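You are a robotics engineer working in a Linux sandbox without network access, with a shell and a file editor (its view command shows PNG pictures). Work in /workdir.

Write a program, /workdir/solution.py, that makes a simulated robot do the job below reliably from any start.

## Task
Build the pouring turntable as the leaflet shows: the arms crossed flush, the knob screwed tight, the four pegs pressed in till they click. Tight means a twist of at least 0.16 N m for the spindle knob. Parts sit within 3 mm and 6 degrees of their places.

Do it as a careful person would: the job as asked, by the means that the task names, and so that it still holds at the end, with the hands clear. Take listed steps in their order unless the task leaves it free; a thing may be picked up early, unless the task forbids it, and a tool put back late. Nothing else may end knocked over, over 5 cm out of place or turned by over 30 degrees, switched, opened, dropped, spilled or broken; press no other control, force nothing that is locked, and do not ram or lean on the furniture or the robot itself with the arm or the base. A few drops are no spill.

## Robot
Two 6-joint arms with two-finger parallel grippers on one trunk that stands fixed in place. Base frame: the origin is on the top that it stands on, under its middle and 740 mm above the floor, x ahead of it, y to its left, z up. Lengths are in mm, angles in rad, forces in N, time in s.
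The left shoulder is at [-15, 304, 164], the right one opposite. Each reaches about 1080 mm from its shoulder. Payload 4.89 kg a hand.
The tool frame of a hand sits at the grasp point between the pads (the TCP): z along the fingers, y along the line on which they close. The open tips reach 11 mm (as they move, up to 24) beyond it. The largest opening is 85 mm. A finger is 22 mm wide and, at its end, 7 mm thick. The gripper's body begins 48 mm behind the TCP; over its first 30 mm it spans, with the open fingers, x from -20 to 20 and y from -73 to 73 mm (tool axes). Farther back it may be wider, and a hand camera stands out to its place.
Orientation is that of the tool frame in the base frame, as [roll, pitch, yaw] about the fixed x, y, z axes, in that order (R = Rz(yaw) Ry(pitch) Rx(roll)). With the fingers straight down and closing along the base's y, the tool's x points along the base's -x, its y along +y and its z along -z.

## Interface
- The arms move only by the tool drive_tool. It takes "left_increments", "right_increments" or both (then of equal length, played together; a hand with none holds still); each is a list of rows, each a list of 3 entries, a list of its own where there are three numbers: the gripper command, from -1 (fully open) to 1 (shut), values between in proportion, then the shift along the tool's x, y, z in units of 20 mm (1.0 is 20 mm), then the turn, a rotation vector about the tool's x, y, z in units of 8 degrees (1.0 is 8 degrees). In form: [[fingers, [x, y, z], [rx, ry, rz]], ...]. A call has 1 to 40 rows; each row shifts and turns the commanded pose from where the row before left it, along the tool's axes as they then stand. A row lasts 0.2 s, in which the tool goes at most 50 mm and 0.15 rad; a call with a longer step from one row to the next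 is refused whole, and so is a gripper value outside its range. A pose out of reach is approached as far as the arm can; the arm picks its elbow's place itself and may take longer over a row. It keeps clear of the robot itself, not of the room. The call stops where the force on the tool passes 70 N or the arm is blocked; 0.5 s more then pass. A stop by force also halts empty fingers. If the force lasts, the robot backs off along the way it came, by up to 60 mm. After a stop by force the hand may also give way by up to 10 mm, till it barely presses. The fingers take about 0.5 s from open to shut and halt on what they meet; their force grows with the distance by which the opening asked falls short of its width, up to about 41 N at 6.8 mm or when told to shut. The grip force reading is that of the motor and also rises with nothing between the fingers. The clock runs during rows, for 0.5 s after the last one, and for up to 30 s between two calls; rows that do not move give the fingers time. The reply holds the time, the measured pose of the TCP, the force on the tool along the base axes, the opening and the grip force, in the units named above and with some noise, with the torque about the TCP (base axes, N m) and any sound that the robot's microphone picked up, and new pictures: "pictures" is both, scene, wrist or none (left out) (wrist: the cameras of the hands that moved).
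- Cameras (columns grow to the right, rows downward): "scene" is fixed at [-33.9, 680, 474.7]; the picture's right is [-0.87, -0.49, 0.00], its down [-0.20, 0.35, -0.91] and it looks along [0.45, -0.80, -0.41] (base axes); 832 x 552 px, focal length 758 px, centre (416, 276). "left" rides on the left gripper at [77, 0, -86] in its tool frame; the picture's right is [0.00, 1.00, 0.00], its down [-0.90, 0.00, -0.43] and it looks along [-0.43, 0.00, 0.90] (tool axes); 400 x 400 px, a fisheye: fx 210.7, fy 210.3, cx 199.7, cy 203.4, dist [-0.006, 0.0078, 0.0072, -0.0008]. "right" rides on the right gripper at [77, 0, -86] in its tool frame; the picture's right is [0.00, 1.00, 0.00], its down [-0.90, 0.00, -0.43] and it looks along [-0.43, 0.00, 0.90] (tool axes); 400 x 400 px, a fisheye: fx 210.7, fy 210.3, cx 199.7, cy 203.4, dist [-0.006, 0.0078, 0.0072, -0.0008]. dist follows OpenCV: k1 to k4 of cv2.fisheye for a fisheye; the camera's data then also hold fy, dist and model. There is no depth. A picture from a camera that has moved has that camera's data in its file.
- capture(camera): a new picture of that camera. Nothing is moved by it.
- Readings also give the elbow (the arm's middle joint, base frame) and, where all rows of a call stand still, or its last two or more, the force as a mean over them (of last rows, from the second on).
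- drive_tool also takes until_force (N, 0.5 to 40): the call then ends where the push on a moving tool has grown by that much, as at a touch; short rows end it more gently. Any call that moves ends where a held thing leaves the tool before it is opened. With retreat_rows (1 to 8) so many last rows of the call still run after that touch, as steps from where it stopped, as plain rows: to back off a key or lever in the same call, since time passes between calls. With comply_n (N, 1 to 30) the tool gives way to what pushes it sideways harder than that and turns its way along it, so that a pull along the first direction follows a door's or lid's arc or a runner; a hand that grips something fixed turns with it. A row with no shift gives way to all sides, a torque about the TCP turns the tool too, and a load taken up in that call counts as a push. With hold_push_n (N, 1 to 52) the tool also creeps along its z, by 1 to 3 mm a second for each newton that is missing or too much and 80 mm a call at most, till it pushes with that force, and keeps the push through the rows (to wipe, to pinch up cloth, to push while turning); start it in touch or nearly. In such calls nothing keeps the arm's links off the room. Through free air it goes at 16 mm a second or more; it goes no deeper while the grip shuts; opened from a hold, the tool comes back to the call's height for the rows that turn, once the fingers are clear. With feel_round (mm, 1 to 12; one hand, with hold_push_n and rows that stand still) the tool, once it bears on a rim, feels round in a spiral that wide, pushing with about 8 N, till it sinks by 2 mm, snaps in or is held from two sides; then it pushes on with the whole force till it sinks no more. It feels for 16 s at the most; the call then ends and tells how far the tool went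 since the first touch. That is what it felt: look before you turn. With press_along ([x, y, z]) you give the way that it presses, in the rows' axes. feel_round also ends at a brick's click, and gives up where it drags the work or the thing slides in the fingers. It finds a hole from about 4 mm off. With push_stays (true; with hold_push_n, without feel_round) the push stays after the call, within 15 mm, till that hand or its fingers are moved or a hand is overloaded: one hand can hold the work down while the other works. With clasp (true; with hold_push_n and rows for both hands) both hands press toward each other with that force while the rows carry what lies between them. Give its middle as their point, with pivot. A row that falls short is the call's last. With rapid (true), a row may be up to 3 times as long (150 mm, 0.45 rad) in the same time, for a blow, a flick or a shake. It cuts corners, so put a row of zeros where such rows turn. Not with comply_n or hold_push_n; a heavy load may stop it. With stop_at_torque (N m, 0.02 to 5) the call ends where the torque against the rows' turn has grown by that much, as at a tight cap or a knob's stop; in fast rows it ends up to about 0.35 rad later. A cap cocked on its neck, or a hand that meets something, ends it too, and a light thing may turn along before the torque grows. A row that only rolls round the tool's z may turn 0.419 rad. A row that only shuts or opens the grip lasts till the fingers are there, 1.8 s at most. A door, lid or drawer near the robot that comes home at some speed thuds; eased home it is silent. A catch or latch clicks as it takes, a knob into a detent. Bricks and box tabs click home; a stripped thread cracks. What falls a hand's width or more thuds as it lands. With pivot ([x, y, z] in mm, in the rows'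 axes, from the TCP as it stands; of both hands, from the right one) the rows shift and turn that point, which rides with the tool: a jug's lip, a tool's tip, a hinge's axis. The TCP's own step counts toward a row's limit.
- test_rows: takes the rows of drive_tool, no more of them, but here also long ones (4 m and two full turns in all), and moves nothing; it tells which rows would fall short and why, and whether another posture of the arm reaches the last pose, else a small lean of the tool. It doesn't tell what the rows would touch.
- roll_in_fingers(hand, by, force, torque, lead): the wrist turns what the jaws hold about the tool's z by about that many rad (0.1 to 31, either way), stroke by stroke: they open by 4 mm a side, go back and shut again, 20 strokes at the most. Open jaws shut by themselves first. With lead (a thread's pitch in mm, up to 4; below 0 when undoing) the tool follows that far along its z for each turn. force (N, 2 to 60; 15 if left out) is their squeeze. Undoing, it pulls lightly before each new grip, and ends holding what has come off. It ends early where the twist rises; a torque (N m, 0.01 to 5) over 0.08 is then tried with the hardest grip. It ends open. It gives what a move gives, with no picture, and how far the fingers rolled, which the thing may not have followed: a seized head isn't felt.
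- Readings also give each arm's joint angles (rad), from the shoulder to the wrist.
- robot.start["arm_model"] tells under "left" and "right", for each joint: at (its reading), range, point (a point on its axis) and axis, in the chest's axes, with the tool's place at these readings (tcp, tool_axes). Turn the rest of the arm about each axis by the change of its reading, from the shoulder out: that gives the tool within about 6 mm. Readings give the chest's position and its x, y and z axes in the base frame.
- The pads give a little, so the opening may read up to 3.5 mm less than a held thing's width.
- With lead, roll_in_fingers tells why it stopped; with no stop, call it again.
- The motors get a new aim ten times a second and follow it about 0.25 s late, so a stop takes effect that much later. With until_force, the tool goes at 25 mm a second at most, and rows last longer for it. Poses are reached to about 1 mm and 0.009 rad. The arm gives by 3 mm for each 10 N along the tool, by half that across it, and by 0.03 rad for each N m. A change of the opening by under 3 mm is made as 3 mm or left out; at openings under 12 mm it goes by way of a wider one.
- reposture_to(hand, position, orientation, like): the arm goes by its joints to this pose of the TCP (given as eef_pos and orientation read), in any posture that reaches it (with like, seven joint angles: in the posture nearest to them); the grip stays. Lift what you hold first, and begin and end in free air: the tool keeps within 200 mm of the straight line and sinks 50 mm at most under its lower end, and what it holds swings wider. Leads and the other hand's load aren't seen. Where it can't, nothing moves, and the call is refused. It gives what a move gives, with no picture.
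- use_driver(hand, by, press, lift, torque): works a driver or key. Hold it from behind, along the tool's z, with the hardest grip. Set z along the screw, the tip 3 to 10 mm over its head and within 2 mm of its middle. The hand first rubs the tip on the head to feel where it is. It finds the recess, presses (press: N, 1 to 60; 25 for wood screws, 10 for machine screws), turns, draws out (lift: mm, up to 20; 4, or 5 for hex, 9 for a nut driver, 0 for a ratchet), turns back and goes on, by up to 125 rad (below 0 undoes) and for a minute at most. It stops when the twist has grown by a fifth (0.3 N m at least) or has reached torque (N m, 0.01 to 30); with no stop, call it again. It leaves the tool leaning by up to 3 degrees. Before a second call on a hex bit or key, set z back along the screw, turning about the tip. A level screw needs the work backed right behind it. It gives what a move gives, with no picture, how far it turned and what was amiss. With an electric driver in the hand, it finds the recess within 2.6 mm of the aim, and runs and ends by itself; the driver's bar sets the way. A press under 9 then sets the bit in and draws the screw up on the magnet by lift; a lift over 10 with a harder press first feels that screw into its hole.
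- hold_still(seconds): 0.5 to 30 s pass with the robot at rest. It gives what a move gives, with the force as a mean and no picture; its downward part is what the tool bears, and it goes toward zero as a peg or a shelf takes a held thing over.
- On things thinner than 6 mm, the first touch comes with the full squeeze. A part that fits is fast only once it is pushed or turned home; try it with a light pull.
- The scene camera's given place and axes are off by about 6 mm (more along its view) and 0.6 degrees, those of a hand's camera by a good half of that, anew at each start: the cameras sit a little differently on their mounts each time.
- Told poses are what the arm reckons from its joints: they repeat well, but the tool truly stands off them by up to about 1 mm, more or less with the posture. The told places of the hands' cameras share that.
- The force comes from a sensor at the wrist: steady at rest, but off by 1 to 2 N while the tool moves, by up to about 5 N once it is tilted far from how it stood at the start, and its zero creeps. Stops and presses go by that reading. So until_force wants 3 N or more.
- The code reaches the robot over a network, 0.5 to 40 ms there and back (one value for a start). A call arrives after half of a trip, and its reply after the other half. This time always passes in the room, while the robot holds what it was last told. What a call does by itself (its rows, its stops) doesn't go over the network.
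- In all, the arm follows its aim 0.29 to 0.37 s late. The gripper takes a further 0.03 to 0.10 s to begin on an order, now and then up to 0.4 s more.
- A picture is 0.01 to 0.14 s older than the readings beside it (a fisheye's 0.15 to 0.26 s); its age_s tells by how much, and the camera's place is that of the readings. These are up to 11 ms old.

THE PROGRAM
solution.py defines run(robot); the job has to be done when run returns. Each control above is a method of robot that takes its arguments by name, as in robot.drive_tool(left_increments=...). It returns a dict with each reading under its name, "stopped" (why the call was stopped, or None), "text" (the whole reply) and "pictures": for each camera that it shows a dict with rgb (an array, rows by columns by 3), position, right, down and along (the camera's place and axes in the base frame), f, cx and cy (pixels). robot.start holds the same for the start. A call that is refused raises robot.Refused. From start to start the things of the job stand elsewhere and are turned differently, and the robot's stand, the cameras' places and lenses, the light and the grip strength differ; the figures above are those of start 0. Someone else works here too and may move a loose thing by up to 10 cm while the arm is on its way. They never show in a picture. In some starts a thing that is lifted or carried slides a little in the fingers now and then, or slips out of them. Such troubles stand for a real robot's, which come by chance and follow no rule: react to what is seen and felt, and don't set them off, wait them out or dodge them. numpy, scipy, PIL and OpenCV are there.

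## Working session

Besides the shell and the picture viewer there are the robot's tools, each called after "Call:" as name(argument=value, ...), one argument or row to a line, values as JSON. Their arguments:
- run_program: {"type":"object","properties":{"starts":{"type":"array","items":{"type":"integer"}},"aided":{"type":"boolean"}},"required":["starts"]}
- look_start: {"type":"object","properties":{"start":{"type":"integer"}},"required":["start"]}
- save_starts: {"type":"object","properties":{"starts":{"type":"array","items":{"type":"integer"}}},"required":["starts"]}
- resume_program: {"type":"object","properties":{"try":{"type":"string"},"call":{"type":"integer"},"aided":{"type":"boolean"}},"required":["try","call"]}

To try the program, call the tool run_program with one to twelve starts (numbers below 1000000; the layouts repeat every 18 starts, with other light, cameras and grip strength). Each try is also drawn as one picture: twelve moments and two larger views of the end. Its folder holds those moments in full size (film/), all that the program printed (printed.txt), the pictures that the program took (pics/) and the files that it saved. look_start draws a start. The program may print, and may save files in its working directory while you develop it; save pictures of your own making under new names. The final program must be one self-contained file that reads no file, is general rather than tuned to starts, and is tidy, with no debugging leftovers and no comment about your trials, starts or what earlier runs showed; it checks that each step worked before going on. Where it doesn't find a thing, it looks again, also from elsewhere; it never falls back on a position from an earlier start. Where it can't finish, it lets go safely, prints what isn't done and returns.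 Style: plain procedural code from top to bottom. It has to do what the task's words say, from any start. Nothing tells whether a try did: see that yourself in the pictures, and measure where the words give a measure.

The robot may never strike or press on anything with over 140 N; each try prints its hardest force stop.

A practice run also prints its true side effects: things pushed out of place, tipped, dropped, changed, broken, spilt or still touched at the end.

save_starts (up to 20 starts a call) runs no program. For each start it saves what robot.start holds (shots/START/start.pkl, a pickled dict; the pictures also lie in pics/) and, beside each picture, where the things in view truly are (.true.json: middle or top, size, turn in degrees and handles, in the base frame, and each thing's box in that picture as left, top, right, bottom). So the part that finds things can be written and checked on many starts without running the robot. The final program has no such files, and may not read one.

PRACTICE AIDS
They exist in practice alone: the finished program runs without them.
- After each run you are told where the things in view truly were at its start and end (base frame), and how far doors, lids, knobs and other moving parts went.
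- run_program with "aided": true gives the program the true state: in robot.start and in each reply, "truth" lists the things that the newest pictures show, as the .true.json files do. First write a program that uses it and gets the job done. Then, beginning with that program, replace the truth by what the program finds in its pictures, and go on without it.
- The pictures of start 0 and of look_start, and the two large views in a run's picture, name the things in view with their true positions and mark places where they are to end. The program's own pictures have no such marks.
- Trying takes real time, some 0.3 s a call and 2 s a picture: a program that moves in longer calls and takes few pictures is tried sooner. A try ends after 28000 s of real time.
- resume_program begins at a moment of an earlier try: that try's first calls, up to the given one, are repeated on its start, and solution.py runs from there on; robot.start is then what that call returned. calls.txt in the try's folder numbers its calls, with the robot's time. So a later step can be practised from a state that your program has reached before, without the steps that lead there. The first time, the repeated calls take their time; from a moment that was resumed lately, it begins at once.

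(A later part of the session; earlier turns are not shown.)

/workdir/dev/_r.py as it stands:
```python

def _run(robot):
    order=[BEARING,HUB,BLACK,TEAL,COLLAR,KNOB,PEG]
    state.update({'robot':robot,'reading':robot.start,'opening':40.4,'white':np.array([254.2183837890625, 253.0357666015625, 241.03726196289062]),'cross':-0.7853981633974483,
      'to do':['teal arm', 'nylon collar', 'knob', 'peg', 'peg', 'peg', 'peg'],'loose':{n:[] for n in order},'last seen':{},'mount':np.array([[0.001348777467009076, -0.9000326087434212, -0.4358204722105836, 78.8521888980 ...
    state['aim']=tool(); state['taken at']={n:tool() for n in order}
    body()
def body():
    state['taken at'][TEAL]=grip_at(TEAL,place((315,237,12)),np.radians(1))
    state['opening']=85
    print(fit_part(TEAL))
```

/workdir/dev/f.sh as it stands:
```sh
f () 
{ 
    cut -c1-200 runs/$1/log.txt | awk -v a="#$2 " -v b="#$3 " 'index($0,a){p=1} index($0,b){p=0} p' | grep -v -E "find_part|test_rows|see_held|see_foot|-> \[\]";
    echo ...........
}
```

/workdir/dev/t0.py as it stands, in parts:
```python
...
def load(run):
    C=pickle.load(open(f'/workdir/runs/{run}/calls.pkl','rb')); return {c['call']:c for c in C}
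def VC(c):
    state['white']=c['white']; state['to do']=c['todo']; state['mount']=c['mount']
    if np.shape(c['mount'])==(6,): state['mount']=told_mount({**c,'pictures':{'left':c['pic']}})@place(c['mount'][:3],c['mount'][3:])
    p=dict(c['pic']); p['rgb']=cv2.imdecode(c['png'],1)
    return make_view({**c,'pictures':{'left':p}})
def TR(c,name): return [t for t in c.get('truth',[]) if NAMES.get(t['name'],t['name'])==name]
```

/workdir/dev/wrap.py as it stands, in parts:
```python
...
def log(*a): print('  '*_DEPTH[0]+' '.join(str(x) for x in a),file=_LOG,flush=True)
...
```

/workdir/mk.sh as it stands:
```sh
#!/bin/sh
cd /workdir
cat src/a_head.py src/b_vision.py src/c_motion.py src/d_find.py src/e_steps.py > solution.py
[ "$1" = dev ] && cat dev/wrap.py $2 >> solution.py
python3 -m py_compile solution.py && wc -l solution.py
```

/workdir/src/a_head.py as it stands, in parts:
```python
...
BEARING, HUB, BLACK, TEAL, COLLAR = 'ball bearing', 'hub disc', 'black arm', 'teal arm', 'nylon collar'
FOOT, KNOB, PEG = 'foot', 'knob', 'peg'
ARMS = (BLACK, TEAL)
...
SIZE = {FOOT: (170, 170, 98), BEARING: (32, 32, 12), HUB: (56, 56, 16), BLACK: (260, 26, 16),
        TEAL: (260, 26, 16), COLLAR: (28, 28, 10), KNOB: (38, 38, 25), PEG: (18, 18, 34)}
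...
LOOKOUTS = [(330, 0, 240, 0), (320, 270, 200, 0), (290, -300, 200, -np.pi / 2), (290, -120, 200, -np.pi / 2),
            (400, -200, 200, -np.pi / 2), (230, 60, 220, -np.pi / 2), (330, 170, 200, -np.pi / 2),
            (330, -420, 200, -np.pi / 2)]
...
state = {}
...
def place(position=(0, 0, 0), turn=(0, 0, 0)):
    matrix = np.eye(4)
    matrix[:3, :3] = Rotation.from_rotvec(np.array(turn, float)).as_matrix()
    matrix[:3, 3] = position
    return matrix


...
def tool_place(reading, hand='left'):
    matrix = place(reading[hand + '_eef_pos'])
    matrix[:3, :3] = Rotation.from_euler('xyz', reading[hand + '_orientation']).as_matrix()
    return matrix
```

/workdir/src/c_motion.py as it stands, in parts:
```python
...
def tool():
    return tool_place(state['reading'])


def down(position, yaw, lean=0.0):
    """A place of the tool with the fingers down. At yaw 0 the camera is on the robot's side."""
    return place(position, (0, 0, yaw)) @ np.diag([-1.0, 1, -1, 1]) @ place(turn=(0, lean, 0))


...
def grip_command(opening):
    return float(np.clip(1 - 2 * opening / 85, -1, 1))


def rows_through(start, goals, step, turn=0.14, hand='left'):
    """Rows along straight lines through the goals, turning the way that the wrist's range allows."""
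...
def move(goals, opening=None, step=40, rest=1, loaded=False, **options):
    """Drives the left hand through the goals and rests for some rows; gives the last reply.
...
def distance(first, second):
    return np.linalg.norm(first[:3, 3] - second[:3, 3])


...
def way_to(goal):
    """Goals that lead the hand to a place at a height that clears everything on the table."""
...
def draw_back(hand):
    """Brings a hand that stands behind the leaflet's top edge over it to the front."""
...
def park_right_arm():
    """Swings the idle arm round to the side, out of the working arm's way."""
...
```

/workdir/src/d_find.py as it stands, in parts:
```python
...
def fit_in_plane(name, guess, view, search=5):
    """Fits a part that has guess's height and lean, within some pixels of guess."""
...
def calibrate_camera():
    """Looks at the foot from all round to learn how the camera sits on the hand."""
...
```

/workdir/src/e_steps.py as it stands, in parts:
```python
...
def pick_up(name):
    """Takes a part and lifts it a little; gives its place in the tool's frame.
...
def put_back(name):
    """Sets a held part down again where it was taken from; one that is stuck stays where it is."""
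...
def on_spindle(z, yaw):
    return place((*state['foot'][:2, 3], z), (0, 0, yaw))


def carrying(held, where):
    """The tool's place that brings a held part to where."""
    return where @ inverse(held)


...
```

View /tmp/s.png

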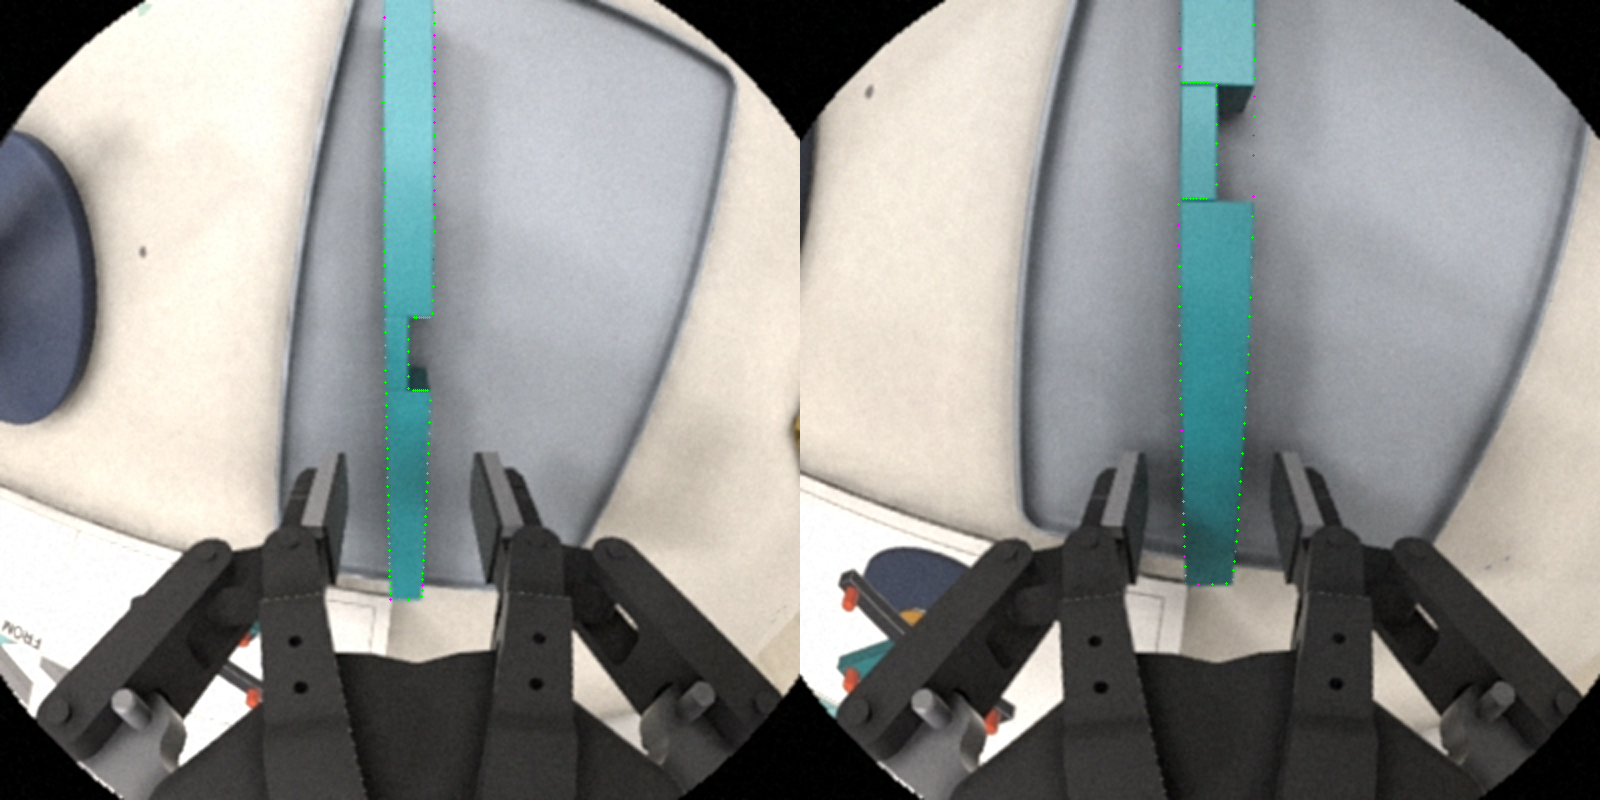

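```bash
cd /workdir && ./mk.sh dev dev/_r.py
```

```text
1155 solution.py
```

Call:
resume_program(
  try="028_start75",
  call=145,
  aided=true,
)

```text
start 75: the program ran to its end; ended at 333 s after 34 calls; force stops 0; side effects: none; picture: runs/031_start75/film.png
truly, at the start (base frame, mm): spindle foot middle [334.0, 1.0, 49.0], turned 102.0 degrees; ball bearing middle [219.0, -234.0, 10.0], turned 98.0 degrees; hub disc middle [238.0, -332.0, 12.0], turned 98.0 degrees; nylon collar middle [293.0, -223.0, 9.0], turned 98.0 degrees; black arm middle [314.0, 307.0, 12.0], turned -179.0 degrees; teal arm middle [315.0, 237.0, 12.0], turned -179.0 degrees; spindle knob middle [317.0, -320.0, 17.0], turned 98.0 degrees; canvas peg middle [364.0, -192.0, 24.0], turned 98.0 degrees; canvas peg middle [371.0, -241.0, 24.0], turned 98.0 degrees; canvas peg middle [379.0, -291.0, 24.0], turned 98.0 degrees; canvas peg middle [386.0, -340.0, 24.0], turned 98.0 degrees; turntable leaflet middle [580.0, 52.0, 133.0], turned -90.0 degrees; turntable parts tray middle [301.0, -277.0, 9.0], turned -82.0 degrees; turntable arms tray middle [315.0, 272.0, 6.0], turned -89.0 degrees
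truly, at the end (base frame, mm): spindle foot middle [334.0, 1.0, 49.0], turned 102.0 degrees; ball bearing middle [334.0, 1.0, 40.0], turned 91.0 degrees; hub disc middle [334.0, 1.0, 54.0], turned 113.0 degrees; nylon collar middle [293.0, -223.0, 9.0], turned 98.0 degrees; black arm middle [334.0, 1.0, 70.0], turned 135.0 degrees; teal arm middle [334.0, 1.0, 70.0], turned -135.0 degrees; spindle knob middle [317.0, -320.0, 17.0], turned 98.0 degrees; canvas peg middle [364.0, -192.0, 24.0], turned 98.0 degrees; canvas peg middle [371.0, -242.0, 24.0], turned 98.0 degrees; canvas peg middle [379.0, -291.0, 24.0], turned 98.0 degrees; canvas peg middle [386.0, -340.0, 24.0], turned 98.0 degrees; turntable leaflet middle [582.0, 52.0, 133.0], turned -90.0 degrees; turntable arms tray middle [315.0, 272.0, 6.0], turned -89.0 degrees; turntable parts tray middle [301.0, -277.0, 9.0], turned -82.0 degrees
True
left ['teal arm', 'nylon collar', 'knob', 'peg', 'peg', 'peg', 'peg'] clock 333.2 calls 34 pics 14
```

```bash
cd /workdir && grep -E "#|truth" runs/031_start75/log.txt | sed -n 1,34p | cut -c1-170
```

```text
        #1 drive [3, 'wrist'] t274 [319.8, 270.5, 200.7] y0.2 F[0.2, -0.6, -0.2] gap85.2
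          #2 test_rows every row is in reach
        #3 drive [7, 'wrist'] t278 [358.9, 242.2, 79.3] y12.4 F[0.1, -0.3, 0.2] gap40.0
             truth teal arm [328.0, 236.0, 17.0] yaw -168.0 tilt 90 in tool [31.4  0.5 62.4]
        #4 drive [1] t279 [359.0, 242.2, 70.3] y12.4 F[0.6, -0.4, 0.2] gap40.0
        #5 drive [4, 8] t281 [358.4, 242.0, 34.9] y12.4 F[0.7, -0.5, 0.7] gap40.0
        #6 drive [2, 'wrist'] t282 [358.4, 242.0, 34.9] y12.4 F[0.7, -0.7, 0.5] gap40.0
             truth teal arm [328.0, 236.0, 17.0] yaw -168.0 tilt 90 in tool [30.9  0.6 18. ]
      #7 drive [4, 'wrist'] t284 [358.5, 242.0, 35.1] y12.4 F[0.5, -0.7, 0.5] gap16.0
           truth teal arm [328.0, 235.0, 17.0] yaw -168.0 tilt 90 in tool [31.3 -0.3 18.1]
      #8 drive [3] t285 [358.6, 242.1, 55.0] y12.4 F[0.1, 0.2, -1.2] gap16.0
      #9 drive [10, 'wrist'] t288 [346.5, 237.6, 60.3] y0.8 F[0.2, -0.2, -0.4] gap16.0
           truth teal arm [316.0, 237.0, 42.0] yaw -179.0 tilt 90 in tool [30.5 -0.1 18.2]
      #10 drive [7] t290 [347.6, 250.0, 49.6] y0.9 F[1.5, -1.7, 0.1] gap16.0
      #11 drive [5, 4] t292 [347.0, 249.9, 32.0] y0.8 F[1.0, -2.0, 3.2] gap16.0 stopped in row 5 
      #12 drive [4] t293 [346.8, 250.0, 36.2] y1.3 F[1.5, -1.8, 0.2] gap22.4
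      #13 drive [7] t295 [346.0, 269.7, 58.0] y1.3 F[1.3, -2.1, 0.6] gap22.4
      #14 drive [7] t298 [347.3, 237.6, 149.6] y0.9 F[0.6, 0.0, -0.7] gap22.4
        #15 drive [5, 'wrist'] t299 [319.9, 270.0, 199.9] y-0.0 F[0.9, -0.8, -0.5] gap85.2
          #16 test_rows every row is in reach
        #17 drive [7, 'wrist'] t304 [347.9, 251.1, 75.3] y1.5 F[0.8, -0.3, 0.4] gap40.4
             truth teal arm [316.0, 250.0, 12.0] yaw -178.0 tilt 0 in tool [32.2 -0.4 63.1]
        #18 drive [1] t305 [347.1, 251.1, 65.1] y1.5 F[0.3, -0.4, 0.3] gap40.4
        #19 drive [4, 8] t307 [346.9, 250.9, 29.7] y1.9 F[0.6, -0.1, 0.2] gap40.4
        #20 drive [2, 'wrist'] t308 [347.1, 250.9, 29.7] y1.9 F[0.6, -0.3, 0.2] gap40.4
             truth teal arm [316.0, 250.0, 12.0] yaw -178.0 tilt 0 in tool [31.1  0.1 17.7]
      #21 drive [4, 'wrist'] t310 [347.1, 251.0, 29.9] y1.8 F[1.0, 0.4, 0.3] gap26.0
           truth teal arm [316.0, 250.0, 12.0] yaw -178.0 tilt 0 in tool [31.1 -0.  17.9]
      #22 drive [3] t311 [347.1, 251.1, 49.5] y1.9 F[1.1, -0.3, -1.7] gap26.0
      #23 drive [13, 'wrist'] t314 [356.1, 23.2, 149.2] y44.9 F[0.3, 0.3, -0.2] gap26.0
           truth teal arm [334.0, 1.0, 132.0] yaw -135.0 tilt 0 in tool [31.3 -0.2 17.2]
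      #24 drive [3, 'wrist'] t316 [356.2, 24.2, 129.8] y45.4 F[0.5, -0.3, -1.2] gap26.0
           truth teal arm [334.0, 2.0, 112.0] yaw -135.0 tilt 0 in tool [31.5  0.2 17.6]
      #25 drive [2] t317 [357.1, 23.8, 125.2] y45.4 F[0.1, 0.0, -0.9] gap26.0
```

```bash
cd /workdir && cat > dev/drop2.py <<'EOF'

# ---- practice only: let the arms go on the way, many times
def build():
    draw_back('left'); draw_back('right')
    move(way_to(down(LOOKOUTS[0][:3], 0))); park_right_arm(); calibrate_camera()
    rng=np.random.default_rng(int(abs(state['robot'].start['left_eef_pos'][1])*10))
    out=[]
    try:
      for name in (BLACK,TEAL):
        state['to do']=[name]+[n for n in (TEAL,COLLAR,KNOB,PEG) if n!=name]
        for i in range(7):
            held=pick_up(name)
            home=state.setdefault('home'+name,state['taken at'][name])
            if distance(home,tool())>45:
                state['taken at'][name]=home; put_back(name); held=pick_up(name)
            yaw=state['cross']+(name==TEAL)*np.pi/2
            rows=rows_through(tool(),way_to(carrying(held,on_spindle(130,yaw))),40)
            k=int(rng.integers(1,7))
            for r in rows[k:]: r[0]=grip_command(SIZE[name][1]+12)
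            log('DROP',name,k)
            state['reading']=state['robot'].drive_tool(left_increments=rows[:k+3])
            r=move([],opening=0,rest=4,pictures='both')
            t=[(t['centre'],t['tilt']) for t in r.get('truth',[]) if t['name']==name]
            log('DROPPED',t); out.append(f"{name[0]}{k}:"+(f"{t[0][1]}/{t[0][0][2]:.0f}" if t else '?'))
            put_back(name)
        held=pick_up(name); state['taken at'][name]=home; put_back(name)
    finally: print(' '.join(out))
EOF
./mk.sh dev dev/drop2.py
```

```text
1171 solution.py
```

Call:
run_program(
  starts=[45,48,49,51],
  aided=true,
)

```text
start 45: the program ran to its end; ended at 917 s after 447 calls; force stops 1, the hardest at 70 N; side effects: spin high was dropped, not set down; spin low was dropped, not set down; picture: runs/032_start45/film.png
truly, at the start (base frame, mm): spindle foot middle [273.0, 5.0, 49.0], turned -160.0 degrees; ball bearing middle [211.0, -197.0, 10.0], turned 90.0 degrees; hub disc middle [216.0, -297.0, 12.0], turned 90.0 degrees; nylon collar middle [286.0, -197.0, 9.0], turned 90.0 degrees; black arm middle [273.0, 270.0, 12.0], turned -178.0 degrees; teal arm middle [276.0, 200.0, 12.0], turned -178.0 degrees; spindle knob middle [296.0, -297.0, 17.0], turned 90.0 degrees; canvas peg middle [361.0, -177.0, 24.0], turned 90.0 degrees; canvas peg middle [361.0, -227.0, 24.0], turned 90.0 degrees; canvas peg middle [361.0, -277.0, 24.0], turned 90.0 degrees; canvas peg middle [361.0, -327.0, 24.0], turned 90.0 degrees; turntable leaflet middle [576.0, 40.0, 133.0], turned -95.0 degrees; turntable parts tray middle [286.0, -252.0, 9.0], turned -90.0 degrees; turntable arms tray middle [275.0, 235.0, 6.0], turned -88.0 degrees
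truly, at the end (base frame, mm): spindle foot middle [273.0, 5.0, 49.0], turned -160.0 degrees; ball bearing middle [211.0, -197.0, 10.0], turned 90.0 degrees; hub disc middle [216.0, -297.0, 12.0], turned 90.0 degrees; nylon collar middle [286.0, -197.0, 9.0], turned 90.0 degrees; black arm middle [276.0, 270.0, 12.0], turned 179.0 degrees; teal arm middle [290.0, 100.0, 15.0], turned -173.0 degrees; spindle knob middle [296.0, -297.0, 17.0], turned 90.0 degrees; canvas peg middle [361.0, -177.0, 24.0], turned 90.0 degrees; canvas peg middle [361.0, -227.0, 24.0], turned 90.0 degrees; canvas peg middle [361.0, -277.0, 24.0], turned 90.0 degrees; canvas peg middle [361.0, -327.0, 24.0], turned 90.0 degrees; turntable arms tray middle [276.0, 235.0, 6.0], turned -90.0 degrees; turntable leaflet middle [576.0, 40.0, 133.0], turned -95.0 degrees
b6:0/28 b1:0/12 b1:0/12 b5:14/26 b1:0/12 b5:0/28 b4:0/12 t6:147/14 t1:180/12 t6:136/15 t1:180/12 t4:39/14
Not finished: the teal arm can't be picked up. Still to fit: teal arm, nylon collar, knob, peg.
left ['teal arm', 'nylon collar', 'knob', 'peg'] clock 917.1 calls 447 pics 185

start 48: the program ran to its end; ended at 623 s after 319 calls; force stops 0; side effects: spin low was dropped, not set down; spin high was dropped, not set down; picture: runs/032_start48/film.png
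truly, at the start (base frame, mm): spindle foot middle [295.0, -68.0, 49.0], turned -18.0 degrees; ball bearing middle [196.0, -251.0, 10.0], turned 90.0 degrees; hub disc middle [202.0, -351.0, 12.0], turned 90.0 degrees; nylon collar middle [271.0, -250.0, 9.0], turned 90.0 degrees; black arm middle [313.0, 288.0, 12.0], turned 170.0 degrees; teal arm middle [302.0, 219.0, 12.0], turned 170.0 degrees; spindle knob middle [282.0, -350.0, 17.0], turned 90.0 degrees; canvas peg middle [346.0, -230.0, 24.0], turned 90.0 degrees; canvas peg middle [347.0, -280.0, 24.0], turned 90.0 degrees; canvas peg middle [347.0, -330.0, 24.0], turned 90.0 degrees; canvas peg middle [347.0, -380.0, 24.0], turned 90.0 degrees; turntable leaflet middle [585.0, -95.0, 133.0], turned -94.0 degrees; turntable arms tray middle [307.0, 253.0, 6.0], turned -100.0 degrees; turntable parts tray middle [272.0, -305.0, 9.0], turned -90.0 degrees
truly, at the end (base frame, mm): spindle foot middle [295.0, -68.0, 49.0], turned -18.0 degrees; ball bearing middle [196.0, -251.0, 10.0], turned 90.0 degrees; hub disc middle [202.0, -351.0, 12.0], turned 90.0 degrees; nylon collar middle [271.0, -250.0, 9.0], turned 90.0 degrees; black arm middle [313.0, 289.0, 12.0], turned 170.0 degrees; teal arm middle [302.0, 218.0, 12.0], turned 170.0 degrees; spindle knob middle [282.0, -350.0, 17.0], turned 90.0 degrees; canvas peg middle [346.0, -230.0, 24.0], turned 90.0 degrees; canvas peg middle [347.0, -280.0, 24.0], turned 90.0 degrees; canvas peg middle [347.0, -330.0, 24.0], turned 90.0 degrees; canvas peg middle [347.0, -380.0, 24.0], turned 90.0 degrees; turntable arms tray middle [308.0, 253.0, 6.0], turned -100.0 degrees; yellow t-shirt middle [265.0, 555.0, 22.0], its own corners (two of the hem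, then the upper outer ends) [[316.0, 578.0, 3.0], [261.0, 549.0, 2.0], [233.0, 617.0, 1.0], [309.0, 440.0, 1.0]], the middle of its top edge [220.0, 520.0, 2.0], 22% lying open
b1:0/12 b5:180/8 b5:0/12 b2:0/12 b3:0/12 b3:0/12 b2:2/16 t1:0/12 t4:0/8 t4:90/13 t2:0/12 t3:0/12 t4:92/25 t6:0/8
left ['teal arm', 'nylon collar', 'knob', 'peg'] clock 622.9 calls 319 pics 139

start 49: the program ran to its end; ended at 268 s after 151 calls; force stops 0; side effects: none; picture: runs/032_start49/film.png
truly, at the start (base frame, mm): spindle foot middle [316.0, -13.0, 49.0], turned -147.0 degrees; ball bearing middle [218.0, -252.0, 10.0], turned 103.0 degrees; hub disc middle [246.0, -348.0, 12.0], turned 103.0 degrees; nylon collar middle [291.0, -235.0, 9.0], turned 103.0 degrees; black arm middle [324.0, 306.0, 12.0], turned 170.0 degrees; teal arm middle [311.0, 237.0, 12.0], turned 170.0 degrees; spindle knob middle [324.0, -330.0, 17.0], turned 103.0 degrees; canvas peg middle [359.0, -198.0, 24.0], turned 103.0 degrees; canvas peg middle [370.0, -247.0, 24.0], turned 103.0 degrees; canvas peg middle [382.0, -295.0, 24.0], turned 103.0 degrees; canvas peg middle [394.0, -344.0, 24.0], turned 103.0 degrees; turntable leaflet middle [598.0, 8.0, 133.0], turned -89.0 degrees; turntable parts tray middle [303.0, -288.0, 9.0], turned -77.0 degrees; turntable arms tray middle [317.0, 271.0, 6.0], turned -100.0 degrees
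truly, at the end (base frame, mm): spindle foot middle [316.0, -13.0, 49.0], turned -147.0 degrees; black arm middle [328.0, 273.0, 12.0], turned 165.0 degrees; teal arm middle [311.0, 238.0, 12.0], turned 169.0 degrees; spindle knob middle [324.0, -330.0, 17.0], turned 103.0 degrees; canvas peg middle [382.0, -295.0, 24.0], turned 103.0 degrees; canvas peg middle [394.0, -344.0, 24.0], turned 103.0 degrees; turntable arms tray middle [317.0, 271.0, 6.0], turned -100.0 degrees; yellow t-shirt middle [265.0, 605.0, 22.0], its own corners (two of the hem, then the upper outer ends) [[315.0, 629.0, 3.0], [261.0, 599.0, 2.0], [232.0, 667.0, 1.0], [309.0, 490.0, 1.0]], the middle of its top edge [219.0, 570.0, 2.0], 22% lying open; turntable leaflet middle [598.0, 8.0, 133.0], turned -89.0 degrees
b4:0/12 b2:0/12 b6:90/13 b5:0/12
Not finished: the black arm can't be picked up. Still to fit: black arm, teal arm, nylon collar, knob, peg.
left ['black arm', 'teal arm', 'nylon collar', 'knob', 'peg'] clock 268.4 calls 151 pics 62

start 51: the program ran to its end; ended at 527 s after 244 calls; force stops 0; side effects: spin low was dropped, not set down; picture: runs/032_start51/film.png
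truly, at the start (base frame, mm): spindle foot middle [282.0, -3.0, 49.0], turned 119.0 degrees; ball bearing middle [209.0, -220.0, 10.0], turned 94.0 degrees; hub disc middle [221.0, -319.0, 12.0], turned 94.0 degrees; nylon collar middle [283.0, -214.0, 9.0], turned 94.0 degrees; black arm middle [322.0, 317.0, 12.0], turned -177.0 degrees; teal arm middle [325.0, 247.0, 12.0], turned -177.0 degrees; spindle knob middle [301.0, -313.0, 17.0], turned 94.0 degrees; canvas peg middle [356.0, -188.0, 24.0], turned 94.0 degrees; canvas peg middle [360.0, -238.0, 24.0], turned 94.0 degrees; canvas peg middle [364.0, -288.0, 24.0], turned 94.0 degrees; canvas peg middle [368.0, -338.0, 24.0], turned 94.0 degrees; turntable leaflet middle [599.0, 15.0, 133.0], turned -90.0 degrees; turntable parts tray middle [288.0, -269.0, 9.0], turned -86.0 degrees; turntable arms tray middle [324.0, 282.0, 6.0], turned -87.0 degrees
truly, at the end (base frame, mm): spindle foot middle [282.0, -3.0, 49.0], turned 119.0 degrees; ball bearing middle [209.0, -220.0, 10.0], turned 94.0 degrees; hub disc middle [221.0, -319.0, 12.0], turned 94.0 degrees; nylon collar middle [283.0, -214.0, 9.0], turned 94.0 degrees; black arm middle [322.0, 311.0, 14.0], turned -178.0 degrees; teal arm middle [339.0, 368.0, 13.0], turned -178.0 degrees; spindle knob middle [301.0, -313.0, 17.0], turned 94.0 degrees; canvas peg middle [356.0, -188.0, 24.0], turned 94.0 degrees; canvas peg middle [360.0, -238.0, 24.0], turned 94.0 degrees; canvas peg middle [364.0, -288.0, 24.0], turned 94.0 degrees; canvas peg middle [368.0, -338.0, 24.0], turned 94.0 degrees; turntable arms tray middle [338.0, 407.0, 7.0], turned -88.0 degrees; yellow t-shirt middle [265.0, 605.0, 22.0], its own corners (two of the hem,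 then the upper outer ends) [[315.0, 629.0, 3.0], [261.0, 599.0, 2.0], [232.0, 667.0, 1.0], [305.0, 486.0, 1.0]], the middle of its top edge [219.0, 570.0, 2.0], 22% lying open; turntable leaflet middle [599.0, 15.0, 133.0], turned -90.0 degrees
b4:0/12 b6:19/15 b3:0/8 b1:0/8 b6:0/8 b2:0/8
Not finished: the black arm can't be picked up. Still to fit: black arm, teal arm, nylon collar, knob, peg.
left ['black arm', 'teal arm', 'nylon collar', 'knob', 'peg'] clock 527.3 calls 244 pics 112
```

```bash
cd /workdir && python3 - <<'EOF'
exec(open('/workdir/dev/t0.py').read())
C=load('032_start51'); last=None
for k,c in C.items():
    for t in c.get('truth') or []:
        if 'arms tray' in t['name'] and 'png' in c:
            p=np.array(t['centre'])
            if last is not None and np.linalg.norm(p-last[1])>3: print('tray',last[0],'->',k,p,t['yaw'],t['tilt'])
            last=(k,p)
C=load('032_start45')
for k,c in C.items():
    if c.get('stopped') and 'asked' not in c['stopped']: print(k,c['stopped'][:120],c['left_force'])
EOF
grep -n "DROPPED" runs/032_start51/log.txt | cut -c1-100
```

```text
tray 42 -> 43 [327. 280.   6.] -89.0 0
tray 52 -> 59 [336. 412.   7.] -88.0 1
tray 65 -> 68 [338. 407.   7.] -88.0 1
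188 stopped in row 1 (left hand): the force on the tool passed its limit at 70 N (the readings are from after the stop); the [-0.5, -0.3, 0.4]
46:DROPPED [([321.0, 314.0, 12.0], 0)]
82:DROPPED [([311.0, 183.0, 15.0], 19)]
197:DROPPED [([322.0, 290.0, 8.0], 0)]
235:DROPPED [([321.0, 290.0, 8.0], 0)]
277:DROPPED [([313.0, 222.0, 8.0], 0)]
445:DROPPED [([280.0, 256.0, 8.0], 0)]
```

```bash
cd /workdir && . dev/f.sh; f 032_start51 41 66 | grep -v "fit upright" | cut -c1-160; f 032_start45 180 191 | grep -v "fit upright"| cut -c1-160
```

```text
    #41 drive [4, 8] t94 [344.0, 182.3, 30.6] y-1.1 F[0.0, 0.1, 0.0] gap39.6
    #42 drive [2, 'wrist'] t95 [344.0, 182.3, 30.7] y-1.1 F[0.5, 0.2, 0.2] gap39.6
         truth black arm [311.0, 183.0, 15.0] yaw 179.0 tilt 19 in tool [33.  -0.  15.6]
       fit loose black arm [<311.5,182.6,13.1 h-1.0 t20.2>, 0.82] col 0.86
  << reach_round  -> <311.5,182.6,13.1 h-1.0 t20.2>
  #43 drive [4, 'wrist'] t101 [344.0, 182.7, 31.7] y-0.1 F[0.1, -0.6, 3.0] gap32.4
       truth black arm [311.0, 181.0, 15.0] yaw -180.0 tilt 18 in tool [32.9 -1.8 16.9]
  >> put_back [black arm]
    #44 drive [3] t103 [343.6, 182.6, 30.7] y-1.2 F[-0.3, -0.1, -0.2] gap40.4
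    #45 drive [6] t105 [343.3, 182.6, 150.1] y-1.2 F[0.0, 0.0, -0.1] gap40.4
  << put_back  -> None
    #46 drive [15, 'wrist'] t108 [330.9, 170.0, 199.9] y-89.9 F[0.3, 0.2, -0.3] gap85.2
         fit loose black arm [<309.3,181.1,8.4 h0.9 t4.4>, 0.92] col 0.56
    == spot_parts [view, black arm, 4] -> [<309.3,181.1,8.4 h0.9 t4.4>]
    == spot_parts [view, teal arm, 4] -> [<326.4,244.2,12.0 h0.7 t0.0>]
  >> reach_round [black arm, <309.3,181.1,8.4 h0.9 t4.4>, []]
    == choose_yaw [black arm, <309.3,181.1,8.4 h0.9 t4.4>, []] -> 0.02
    #48 drive [17, 'wrist'] t118 [340.2, 181.8, 71.0] y1.0 F[0.4, 0.1, -0.1] gap40.4
         truth black arm [311.0, 181.0, 8.0] yaw -180.0 tilt 0 in tool [29.1 -0.3 63.1]
       fit fit_loose black arm [<309.9,182.3,7.9 h0.2 t9.7>, 0.80] col 0.82
       fit loose black arm [<309.9,182.3,7.9 h0.2 t9.7>, 0.80] col 0.82
    #49 drive [1] t120 [341.9, 182.6, 61.1] y0.1 F[-0.3, 0.1, 0.0] gap40.4
    #50 drive [4, 8] t122 [342.3, 182.2, 26.1] y0.1 F[0.6, 0.6, 1.0] gap40.4
    #51 drive [2, 'wrist'] t123 [342.2, 182.2, 26.1] y0.1 F[1.1, 0.5, 1.4] gap40.4
         truth black arm [311.0, 181.0, 8.0] yaw -180.0 tilt 0 in tool [31.2 -1.2 18.2]
       fit fit_loose black arm [<309.5,182.7,8.6 h0.3 t11.1>, 0.74] col 0.78
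       fit loose black arm [<309.5,182.7,8.6 h0.3 t11.1>, 0.74] col 0.78
  << reach_round  -> <309.5,182.7,8.6 h0.3 t11.1>
  #52 drive [4, 'wrist'] t130 [342.0, 182.2, 27.3] y-0.0 F[-2.5, 2.2, 7.8] gap28.8
       truth black arm [310.0, 181.0, 8.0] yaw 180.0 tilt 0 in tool [32.  -1.3 19.4]
  #53 drive [3] t132 [341.7, 181.9, 44.6] y0.1 F[0.2, 0.0, -5.0] gap28.8
  >> put_back [black arm]
    #54 drive [26, 15] t138 [341.9, 181.4, 169.4] y0.1 F[0.0, -0.1, -5.0] gap28.8
    #55 drive [8] t140 [352.7, 316.7, 61.8] y1.9 F[0.4, 0.2, -4.8] gap28.8
    #56 drive [7, 4] t142 [354.2, 316.0, 30.8] y1.9 F[0.2, -0.7, -2.9] gap28.8
    #57 drive [3] t143 [354.0, 316.1, 31.8] y1.9 F[0.1, -0.2, -0.4] gap40.0
    #58 drive [6] t145 [354.2, 316.2, 149.6] y1.9 F[0.0, -0.1, -0.5] gap40.4
  << put_back  -> None
    #59 drive [5, 'wrist'] t147 [320.7, 269.5, 200.0] y0.3 F[-0.2, 0.2, -0.3] gap85.2
    == spot_parts [view, black arm, 4] -> [<322.3,312.9,7.9 h1.8 t0.0>]
    == spot_parts [view, teal arm, 4] -> [<337.2,375.4,12.0 h1.8 t0.0>]
  >> reach_round [black arm, <322.3,312.9,7.9 h1.8 t0.0>, []]
    == choose_yaw [black arm, <322.3,312.9,7.9 h1.8 t0.0>, []] -> 0.03
    #61 drive [7, 'wrist'] t154 [354.0, 313.9, 71.1] y1.6 F[0.3, -0.4, -0.6] gap40.0
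         truth black arm [323.0, 313.0, 8.0] yaw -178.0 tilt 0 in tool [31.1 -0.1 63. ]
       fit loose black arm [<322.4,312.7,7.9 h1.6 t0.0>, 0.81] col 0.83
    #62 drive [1] t155 [354.3, 313.9, 61.1] y1.6 F[-0.2, 0.2, 0.2] gap40.0
    #63 drive [4, 8] t157 [354.5, 313.5, 26.4] y1.6 F[-0.3, -0.7, 2.7] gap40.0
    #64 drive [2, 'wrist'] t158 [354.5, 313.4, 26.3] y1.6 F[-0.5, -0.5, 2.7] gap40.0
         truth black arm [323.0, 313.0, 8.0] yaw -178.0 tilt 0 in tool [31.5  0.5 18.3]
       fit loose black arm [<322.0,312.6,7.9 h1.6 t0.0>, 0.84] col 0.95
  << reach_round  -> <322.0,312.6,7.9 h1.6 t0.0>
  #65 drive [4, 'wrist'] t165 [355.0, 314.0, 27.4] y1.9 F[-0.4, 1.4, 9.1] gap28.8
       truth black arm [323.0, 311.0, 8.0] yaw -178.0 tilt 0 in tool [32.  -2.  19.5]
...........
    #180 drive [2, 'wrist'] t360 [289.0, 102.7, 39.2] y4.4 F[-0.2, -0.3, 0.1] gap32.8
         truth teal arm [258.0, 101.0, 14.0] yaw -176.0 tilt 147 in tool [31.1  0.6 25.1]
       fit fit_loose teal arm [<259.2,100.7,12.8 h4.4 t31.2>, 0.79] col 0.95
       fit loose teal arm [<257.1,100.5,12.8 h4.4 t31.8>, 0.79] col 0.95
    #181 drive [3] t362 [289.2, 102.6, 84.1] y4.4 F[0.0, -0.5, -0.4] gap32.8
  << reach_round  -> None
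  >> reach_round [teal arm, <257.1,100.5,12.8 h4.4 t31.8>, [0.08, 0.08, 0.08]]
    == choose_yaw [teal arm, <257.1,100.5,12.8 h4.4 t31.8>, [0.08, 0.08, 0.08]] -> 0.08
    #183 drive [3, 'wrist'] t364 [289.1, 103.1, 75.4] y4.4 F[-0.5, -0.3, 0.6] gap32.8
         truth teal arm [258.0, 101.0, 14.0] yaw -176.0 tilt 147 in tool [31.3  0.2 61.3]
       fit loose teal arm [<257.0,100.4,12.8 h4.4 t31.8>, 0.86] col 0.95
    #184 drive [1] t365 [288.0, 102.9, 66.5] y4.4 F[-0.4, -0.1, 0.3] gap32.8
    #185 drive [4, 8] t367 [288.7, 102.8, 37.1] y4.4 F[-0.1, 1.2, 2.5] gap32.8 stopped in row 4 
    #186 drive [2] t368 [288.9, 103.0, 39.3] y4.4 F[-0.1, -0.5, 0.3] gap32.8
    #187 drive [2, 'wrist'] t369 [288.9, 103.0, 39.2] y4.4 F[-0.2, -0.5, 0.3] gap32.8
         truth teal arm [258.0, 101.0, 14.0] yaw -176.0 tilt 147 in tool [31.   0.4 25.1]
       fit fit_loose teal arm [<258.0,100.5,12.9 h4.4 t30.0>, 0.76] col 0.95
       fit loose teal arm [<256.5,100.5,12.8 h4.4 t31.8>, 0.79] col 0.95
  << reach_round  -> <256.5,100.5,12.8 h4.4 t31.8>
  #188 drive [4, 'wrist'] t371 [289.3, 102.5, 41.7] y4.4 F[-0.5, -0.3, 0.4] gap0.0 stops so far: 1, the hardest at 70 N stopped in row 1 (left hand): the force 
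  >> put_back [teal arm]
    #189 drive [3] t372 [289.3, 102.5, 41.8] y4.4 F[-0.5, -0.2, 0.6] gap40.0 stops so far: 1, the hardest at 70 N
    #190 drive [6] t374 [289.1, 102.8, 150.3] y4.4 F[-0.5, -0.7, 0.5] gap40.0 stops so far: 1, the hardest at 70 N
  << put_back  -> None
...........
```

```bash
cd /workdir && cat > dev/s4.py <<'EOF'
exec(open('/workdir/dev/t0.py').read())
import os,collections
gaps=collections.defaultdict(list); res=[]
for run in sorted(glob.glob('/workdir/runs/02[679]_*')+glob.glob('/workdir/runs/032*')):
    C=load(os.path.basename(run))
    for k,c in C.items():
        if 'png' not in c or not c['todo'] or 'left_eef_pos' not in c: continue
        n=c['todo'][0]; T=tool_place(c)
        t=[t for t in TR(c,n) if np.linalg.norm(np.array(t['centre'])-T[:3,3])<50]
        if not t: continue
        t=t[0]
        held=abs(c['left_finger_gap']-SIZE[n][1]+1)<4.5
        if held and '032' not in run: gaps[n].append(c['left_finger_gap'])
        if n in ARMS and held and t['centre'][2]<30 and (t['tilt']<3 or t['tilt']>177):
            v=VC(c); g=place(t['centre'],(0,0,np.radians(t['yaw'])))
            q=[fit_in_plane(n,g@place(turn=(r,0,0)),v,2)[1] for r in (0,np.pi)]
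            res.append((n,t['tilt']>90,round(q[0],2),round(q[1],2),run[-11:],k))
for n,g in gaps.items(): print(n,SIZE[n][1],len(g),np.percentile(g,[0,5,50,95,100]))
for n in ARMS:
    d=sorted((round(r[2]-r[3],2),r[2]) for r in res if r[0]==n and not r[1]); print(n,'upright',len(d),d[:8],d[-1])
    print('  flipped',[r[2:] for r in res if r[0]==n and r[1]])
EOF
python3 dev/s4.py
```

```text
ball bearing 32 76 [29.6 29.6 31.6 32.1 32.1]
hub disc 56 76 [51.6 51.6 53.9 55.2 55.2]
black arm 26 83 [25.9 25.9 26.  26.1 26.1]
teal arm 26 78 [25.9 25.9 26.  26.1 26.1]
nylon collar 28 77 [26.4 26.8 27.6 28.1 28.1]
knob 38 48 [36.7  36.9  37.2  37.66 37.7 ]
peg 18 124 [17.5 17.5 17.7 18.  18.1]
black arm upright 46 [(-0.04, 0.59), (0.11, 0.8), (0.12, 0.67), (0.13, 0.81), (0.14, 0.6), (0.14, 0.82), (0.15, 0.86), (0.17, 0.86)] (0.32, 0.87)
  flipped [(0.75, 0.94, '032_start48', 57), (0.68, 0.81, '032_start48', 70)]
teal arm upright 27 [(0.02, 0.73), (0.05, 0.68), (0.12, 0.79), (0.15, 0.77), (0.15, 0.86), (0.16, 0.79), (0.16, 0.83), (0.16, 0.84)] (0.25, 0.89)
  flipped [(0.67, 0.93, '032_start45', 197), (0.58, 0.85, '032_start45', 210), (0.54, 0.85, '032_start45', 223), (0.57, 0.84, '032_start45', 235), (0.6, 0.86, '032_start45', 324), (0.62, 0.87, '032_start45', 358)]
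```

```bash
cd /workdir && . dev/f.sh; grep -E "#|truth black|draw_clear|DROP" runs/025_start49/log.txt | grep -v test_rows | sed -n 1,32p | cut -c1-140; echo; n=$(grep -n DROPPED runs/032_start49/log.txt | tail -1 | cut -d: -f1); tail -n +$n runs/032_start49/log.txt | grep -E "#|truth black|draw_clear|DROP" | grep -v test_rows | sed -n 1,38p | cut -c1-140
```

```text
        #1 drive [11, 'wrist'] t279 [320.0, 270.1, 199.8] y-0.1 F[-0.4, -0.4, -0.1] gap85.0 stops so far: 1
        #3 drive [7, 'wrist'] t286 [353.2, 270.7, 75.2] y-13.4 F[-0.3, 0.0, 0.5] gap40.0 stops so far: 1
             truth black arm [323.0, 278.0, 12.0] yaw 166.0 tilt 0 in tool [30.8  0.  63.3]
        #4 drive [1] t286 [354.2, 270.3, 65.1] y-13.4 F[-0.2, 0.0, 0.3] gap40.0 stops so far: 1
        #5 drive [4, 8] t289 [354.6, 270.5, 36.7] y-13.4 F[0.0, 0.3, 1.7] gap40.0 stops so far: 1 stopped in row 4 
        #6 drive [2] t290 [354.2, 270.2, 38.9] y-13.4 F[-0.2, 0.0, -0.1] gap40.0 stops so far: 1
        #7 drive [2, 'wrist'] t291 [354.2, 270.2, 38.9] y-13.4 F[0.0, -0.1, -0.2] gap40.0 stops so far: 1
             truth black arm [323.0, 278.0, 12.0] yaw 166.0 tilt 0 in tool [32.2  0.4 26.8]
        #8 drive [3] t292 [354.0, 270.4, 83.4] y-13.4 F[0.1, 0.4, -0.9] gap40.0 stops so far: 1
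        #10 drive [3, 'wrist'] t293 [354.2, 270.4, 75.1] y-13.9 F[-0.6, 0.0, 0.5] gap33.1 stops so far: 1
             truth black arm [323.0, 278.0, 12.0] yaw 166.0 tilt 0 in tool [32.2 -0.1 63. ]
        #11 drive [1] t295 [354.2, 270.5, 65.5] y-13.3 F[0.1, 0.3, 0.1] gap33.1 stops so far: 1
        #12 drive [4, 8] t297 [354.3, 270.5, 37.2] y-13.4 F[-0.6, 0.3, 1.8] gap33.1 stops so far: 1 stopped in row 4 
        #13 drive [2] t298 [354.0, 270.3, 39.4] y-13.4 F[-0.3, -0.3, -0.4] gap33.1 stops so far: 1
        #14 drive [2, 'wrist'] t299 [354.0, 270.3, 39.3] y-13.4 F[-0.2, -0.1, -0.3] gap33.1 stops so far: 1
             truth black arm [323.0, 278.0, 12.0] yaw 166.0 tilt 0 in tool [32.   0.3 27.3]
        >> draw_clear [black arm, [-11.7  25. ]]
          #15 drive [3] t301 [354.0, 270.3, 39.4] y-13.4 F[0.2, 0.0, -0.2] gap25.9 stops so far: 1
          #16 drive [5, 10] t302 [357.7, 285.8, 39.4] y-13.3 F[-0.4, -0.1, -0.4] gap25.9 stops so far: 1
          #17 drive [3] t304 [357.7, 285.8, 39.4] y-13.3 F[-0.6, -0.1, -0.4] gap36.4 stops so far: 1
        << draw_clear  -> None
        #18 drive [3] t305 [357.5, 285.7, 84.0] y-13.3 F[-0.3, 0.3, -0.7] gap36.4 stops so far: 1
        #19 drive [7, 'wrist'] t307 [319.9, 270.1, 200.1] y-0.2 F[0.1, 0.2, 0.1] gap85.3 stops so far: 1
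        #21 drive [7, 'wrist'] t314 [357.2, 286.2, 75.0] y-13.5 F[-0.2, 0.1, 0.8] gap33.5 stops so far: 1
             truth black arm [326.0, 293.0, 12.0] yaw 166.0 tilt 0 in tool [31.9 -0.9 63. ]
        #22 drive [1] t315 [358.1, 285.8, 64.7] y-13.4 F[-0.8, 0.4, 0.0] gap33.5 stops so far: 1
        #23 drive [4, 8] t317 [358.2, 285.9, 30.8] y-13.5 F[-0.7, 0.2, 0.4] gap33.5 stops so far: 1
        #24 drive [2, 'wrist'] t318 [358.1, 285.9, 30.8] y-13.5 F[-0.7, 0.1, 0.2] gap33.5 stops so far: 1
             truth black arm [326.0, 293.0, 12.0] yaw 166.0 tilt 0 in tool [32.9 -0.7 18.8]
      #25 drive [4, 'wrist'] t320 [358.1, 285.9, 30.9] y-13.5 F[-0.9, 0.0, 0.1] gap25.9 stops so far: 1
           truth black arm [326.0, 293.0, 12.0] yaw 166.0 tilt 0 in tool [32.9 -0.7 18.8]
      #26 drive [3] t321 [357.8, 285.9, 50.0] y-13.5 F[-0.5, 0.0, -1.6] gap25.9 stops so far: 1

DROPPED [([328.0, 273.0, 12.0], 0)]
  #73 drive [3] t153 [351.2, 157.3, 170.2] y-25.9 F[-0.4, 0.3, 0.0] gap40.0
  #74 drive [2] t154 [351.5, 157.3, 150.6] y-25.9 F[-0.5, 0.0, 0.7] gap40.0
    #75 drive [7, 'wrist'] t156 [319.5, 269.6, 199.8] y0.2 F[0.3, -0.2, -0.5] gap85.3
    #76 drive [14, 'wrist'] t169 [330.4, 170.3, 200.1] y-89.9 F[-0.7, 0.7, -0.2] gap85.3
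    #78 drive [15, 'wrist'] t179 [358.3, 264.1, 75.1] y-15.3 F[-0.1, 0.2, 0.4] gap40.0
         truth black arm [328.0, 273.0, 12.0] yaw 165.0 tilt 0 in tool [31.6  0.8 63.1]
    #79 drive [1] t180 [359.1, 265.0, 64.6] y-15.3 F[-0.4, -0.1, 0.2] gap40.0
    #80 drive [4, 8] t182 [359.1, 264.9, 42.6] y-15.3 F[-0.6, 1.5, 1.9] gap39.6 stopped in row 4 
    #81 drive [2] t183 [358.9, 264.8, 44.8] y-15.3 F[-0.3, 0.3, -0.2] gap40.0
    #82 drive [2, 'wrist'] t184 [358.9, 264.8, 44.8] y-15.3 F[-0.4, 0.4, -0.6] gap40.0
         truth black arm [328.0, 273.0, 12.0] yaw 165.0 tilt 0 in tool [32.  -0.4 32.8]
    #83 drive [3] t185 [358.7, 264.7, 90.0] y-15.3 F[-0.8, 0.3, -0.3] gap40.0
    #85 drive [3, 'wrist'] t186 [358.8, 265.0, 74.2] y-15.3 F[-0.6, -0.5, 0.2] gap32.8
         truth black arm [328.0, 273.0, 12.0] yaw 165.0 tilt 0 in tool [31.7 -0.2 62.3]
    #86 drive [1] t187 [358.5, 265.1, 65.6] y-15.3 F[0.1, -0.4, 0.5] gap32.8
    #87 drive [4, 8] t189 [358.7, 264.8, 43.2] y-15.3 F[0.1, 0.2, 1.8] gap32.8 stopped in row 4 
    #88 drive [2] t190 [358.7, 264.7, 45.1] y-15.3 F[-0.2, 0.2, -0.3] gap32.8
    #89 drive [2, 'wrist'] t191 [358.7, 264.7, 45.1] y-15.3 F[0.0, 0.0, -0.3] gap32.8
         truth black arm [328.0, 273.0, 12.0] yaw 165.0 tilt 0 in tool [31.8 -0.2 33.1]
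    >> draw_clear [black arm, [-16.79  25.  ]]
      #90 drive [3] t193 [358.7, 264.7, 45.1] y-15.3 F[-0.1, 0.0, -0.3] gap0.0
      #91 drive [5, 10] t194 [362.2, 279.9, 45.3] y-15.3 F[-0.9, -0.8, 0.0] gap0.0
      #92 drive [3] t196 [362.2, 279.9, 45.3] y-15.3 F[-0.8, -0.6, -0.1] gap36.0
    << draw_clear  -> None
    #93 drive [3] t197 [361.9, 279.8, 89.8] y-15.3 F[-0.3, 0.2, -0.5] gap36.0
    #94 drive [7, 'wrist'] t199 [320.2, 269.6, 200.2] y-0.1 F[0.1, 0.3, -0.7] gap85.3
    #96 drive [7, 'wrist'] t207 [358.8, 264.5, 74.9] y-15.1 F[-0.4, 0.3, 0.1] gap33.1
         truth black arm [328.0, 273.0, 12.0] yaw 165.0 tilt 0 in tool [31.8  0.4 63. ]
    #97 drive [1] t208 [358.3, 264.5, 65.2] y-15.1 F[-0.5, 0.4, 0.0] gap33.1
    #98 drive [4, 8] t210 [359.1, 264.2, 43.2] y-15.1 F[0.1, 0.5, 2.0] gap33.1 stopped in row 4 
    #99 drive [2] t211 [359.2, 264.1, 45.1] y-15.1 F[-1.0, 0.1, -0.1] gap33.1
    #100 drive [2, 'wrist'] t212 [359.2, 264.1, 45.1] y-15.1 F[-0.9, 0.2, -0.2] gap33.1
         truth black arm [328.0, 273.0, 12.0] yaw 165.0 tilt 0 in tool [32.5  0.6 33. ]
    #101 drive [3] t213 [358.8, 264.2, 90.1] y-15.1 F[-0.4, 0.3, -0.4] gap33.1
    #103 drive [3, 'wrist'] t215 [358.9, 264.2, 74.8] y-15.6 F[-0.1, 0.2, 0.7] gap33.1
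         truth black arm [328.0, 273.0, 12.0] yaw 165.0 tilt 0 in tool [32.1  0.1 62.8]
    #104 drive [1] t216 [358.4, 265.6, 65.6] y-15.1 F[-0.6, 0.3, -0.4] gap33.1
```

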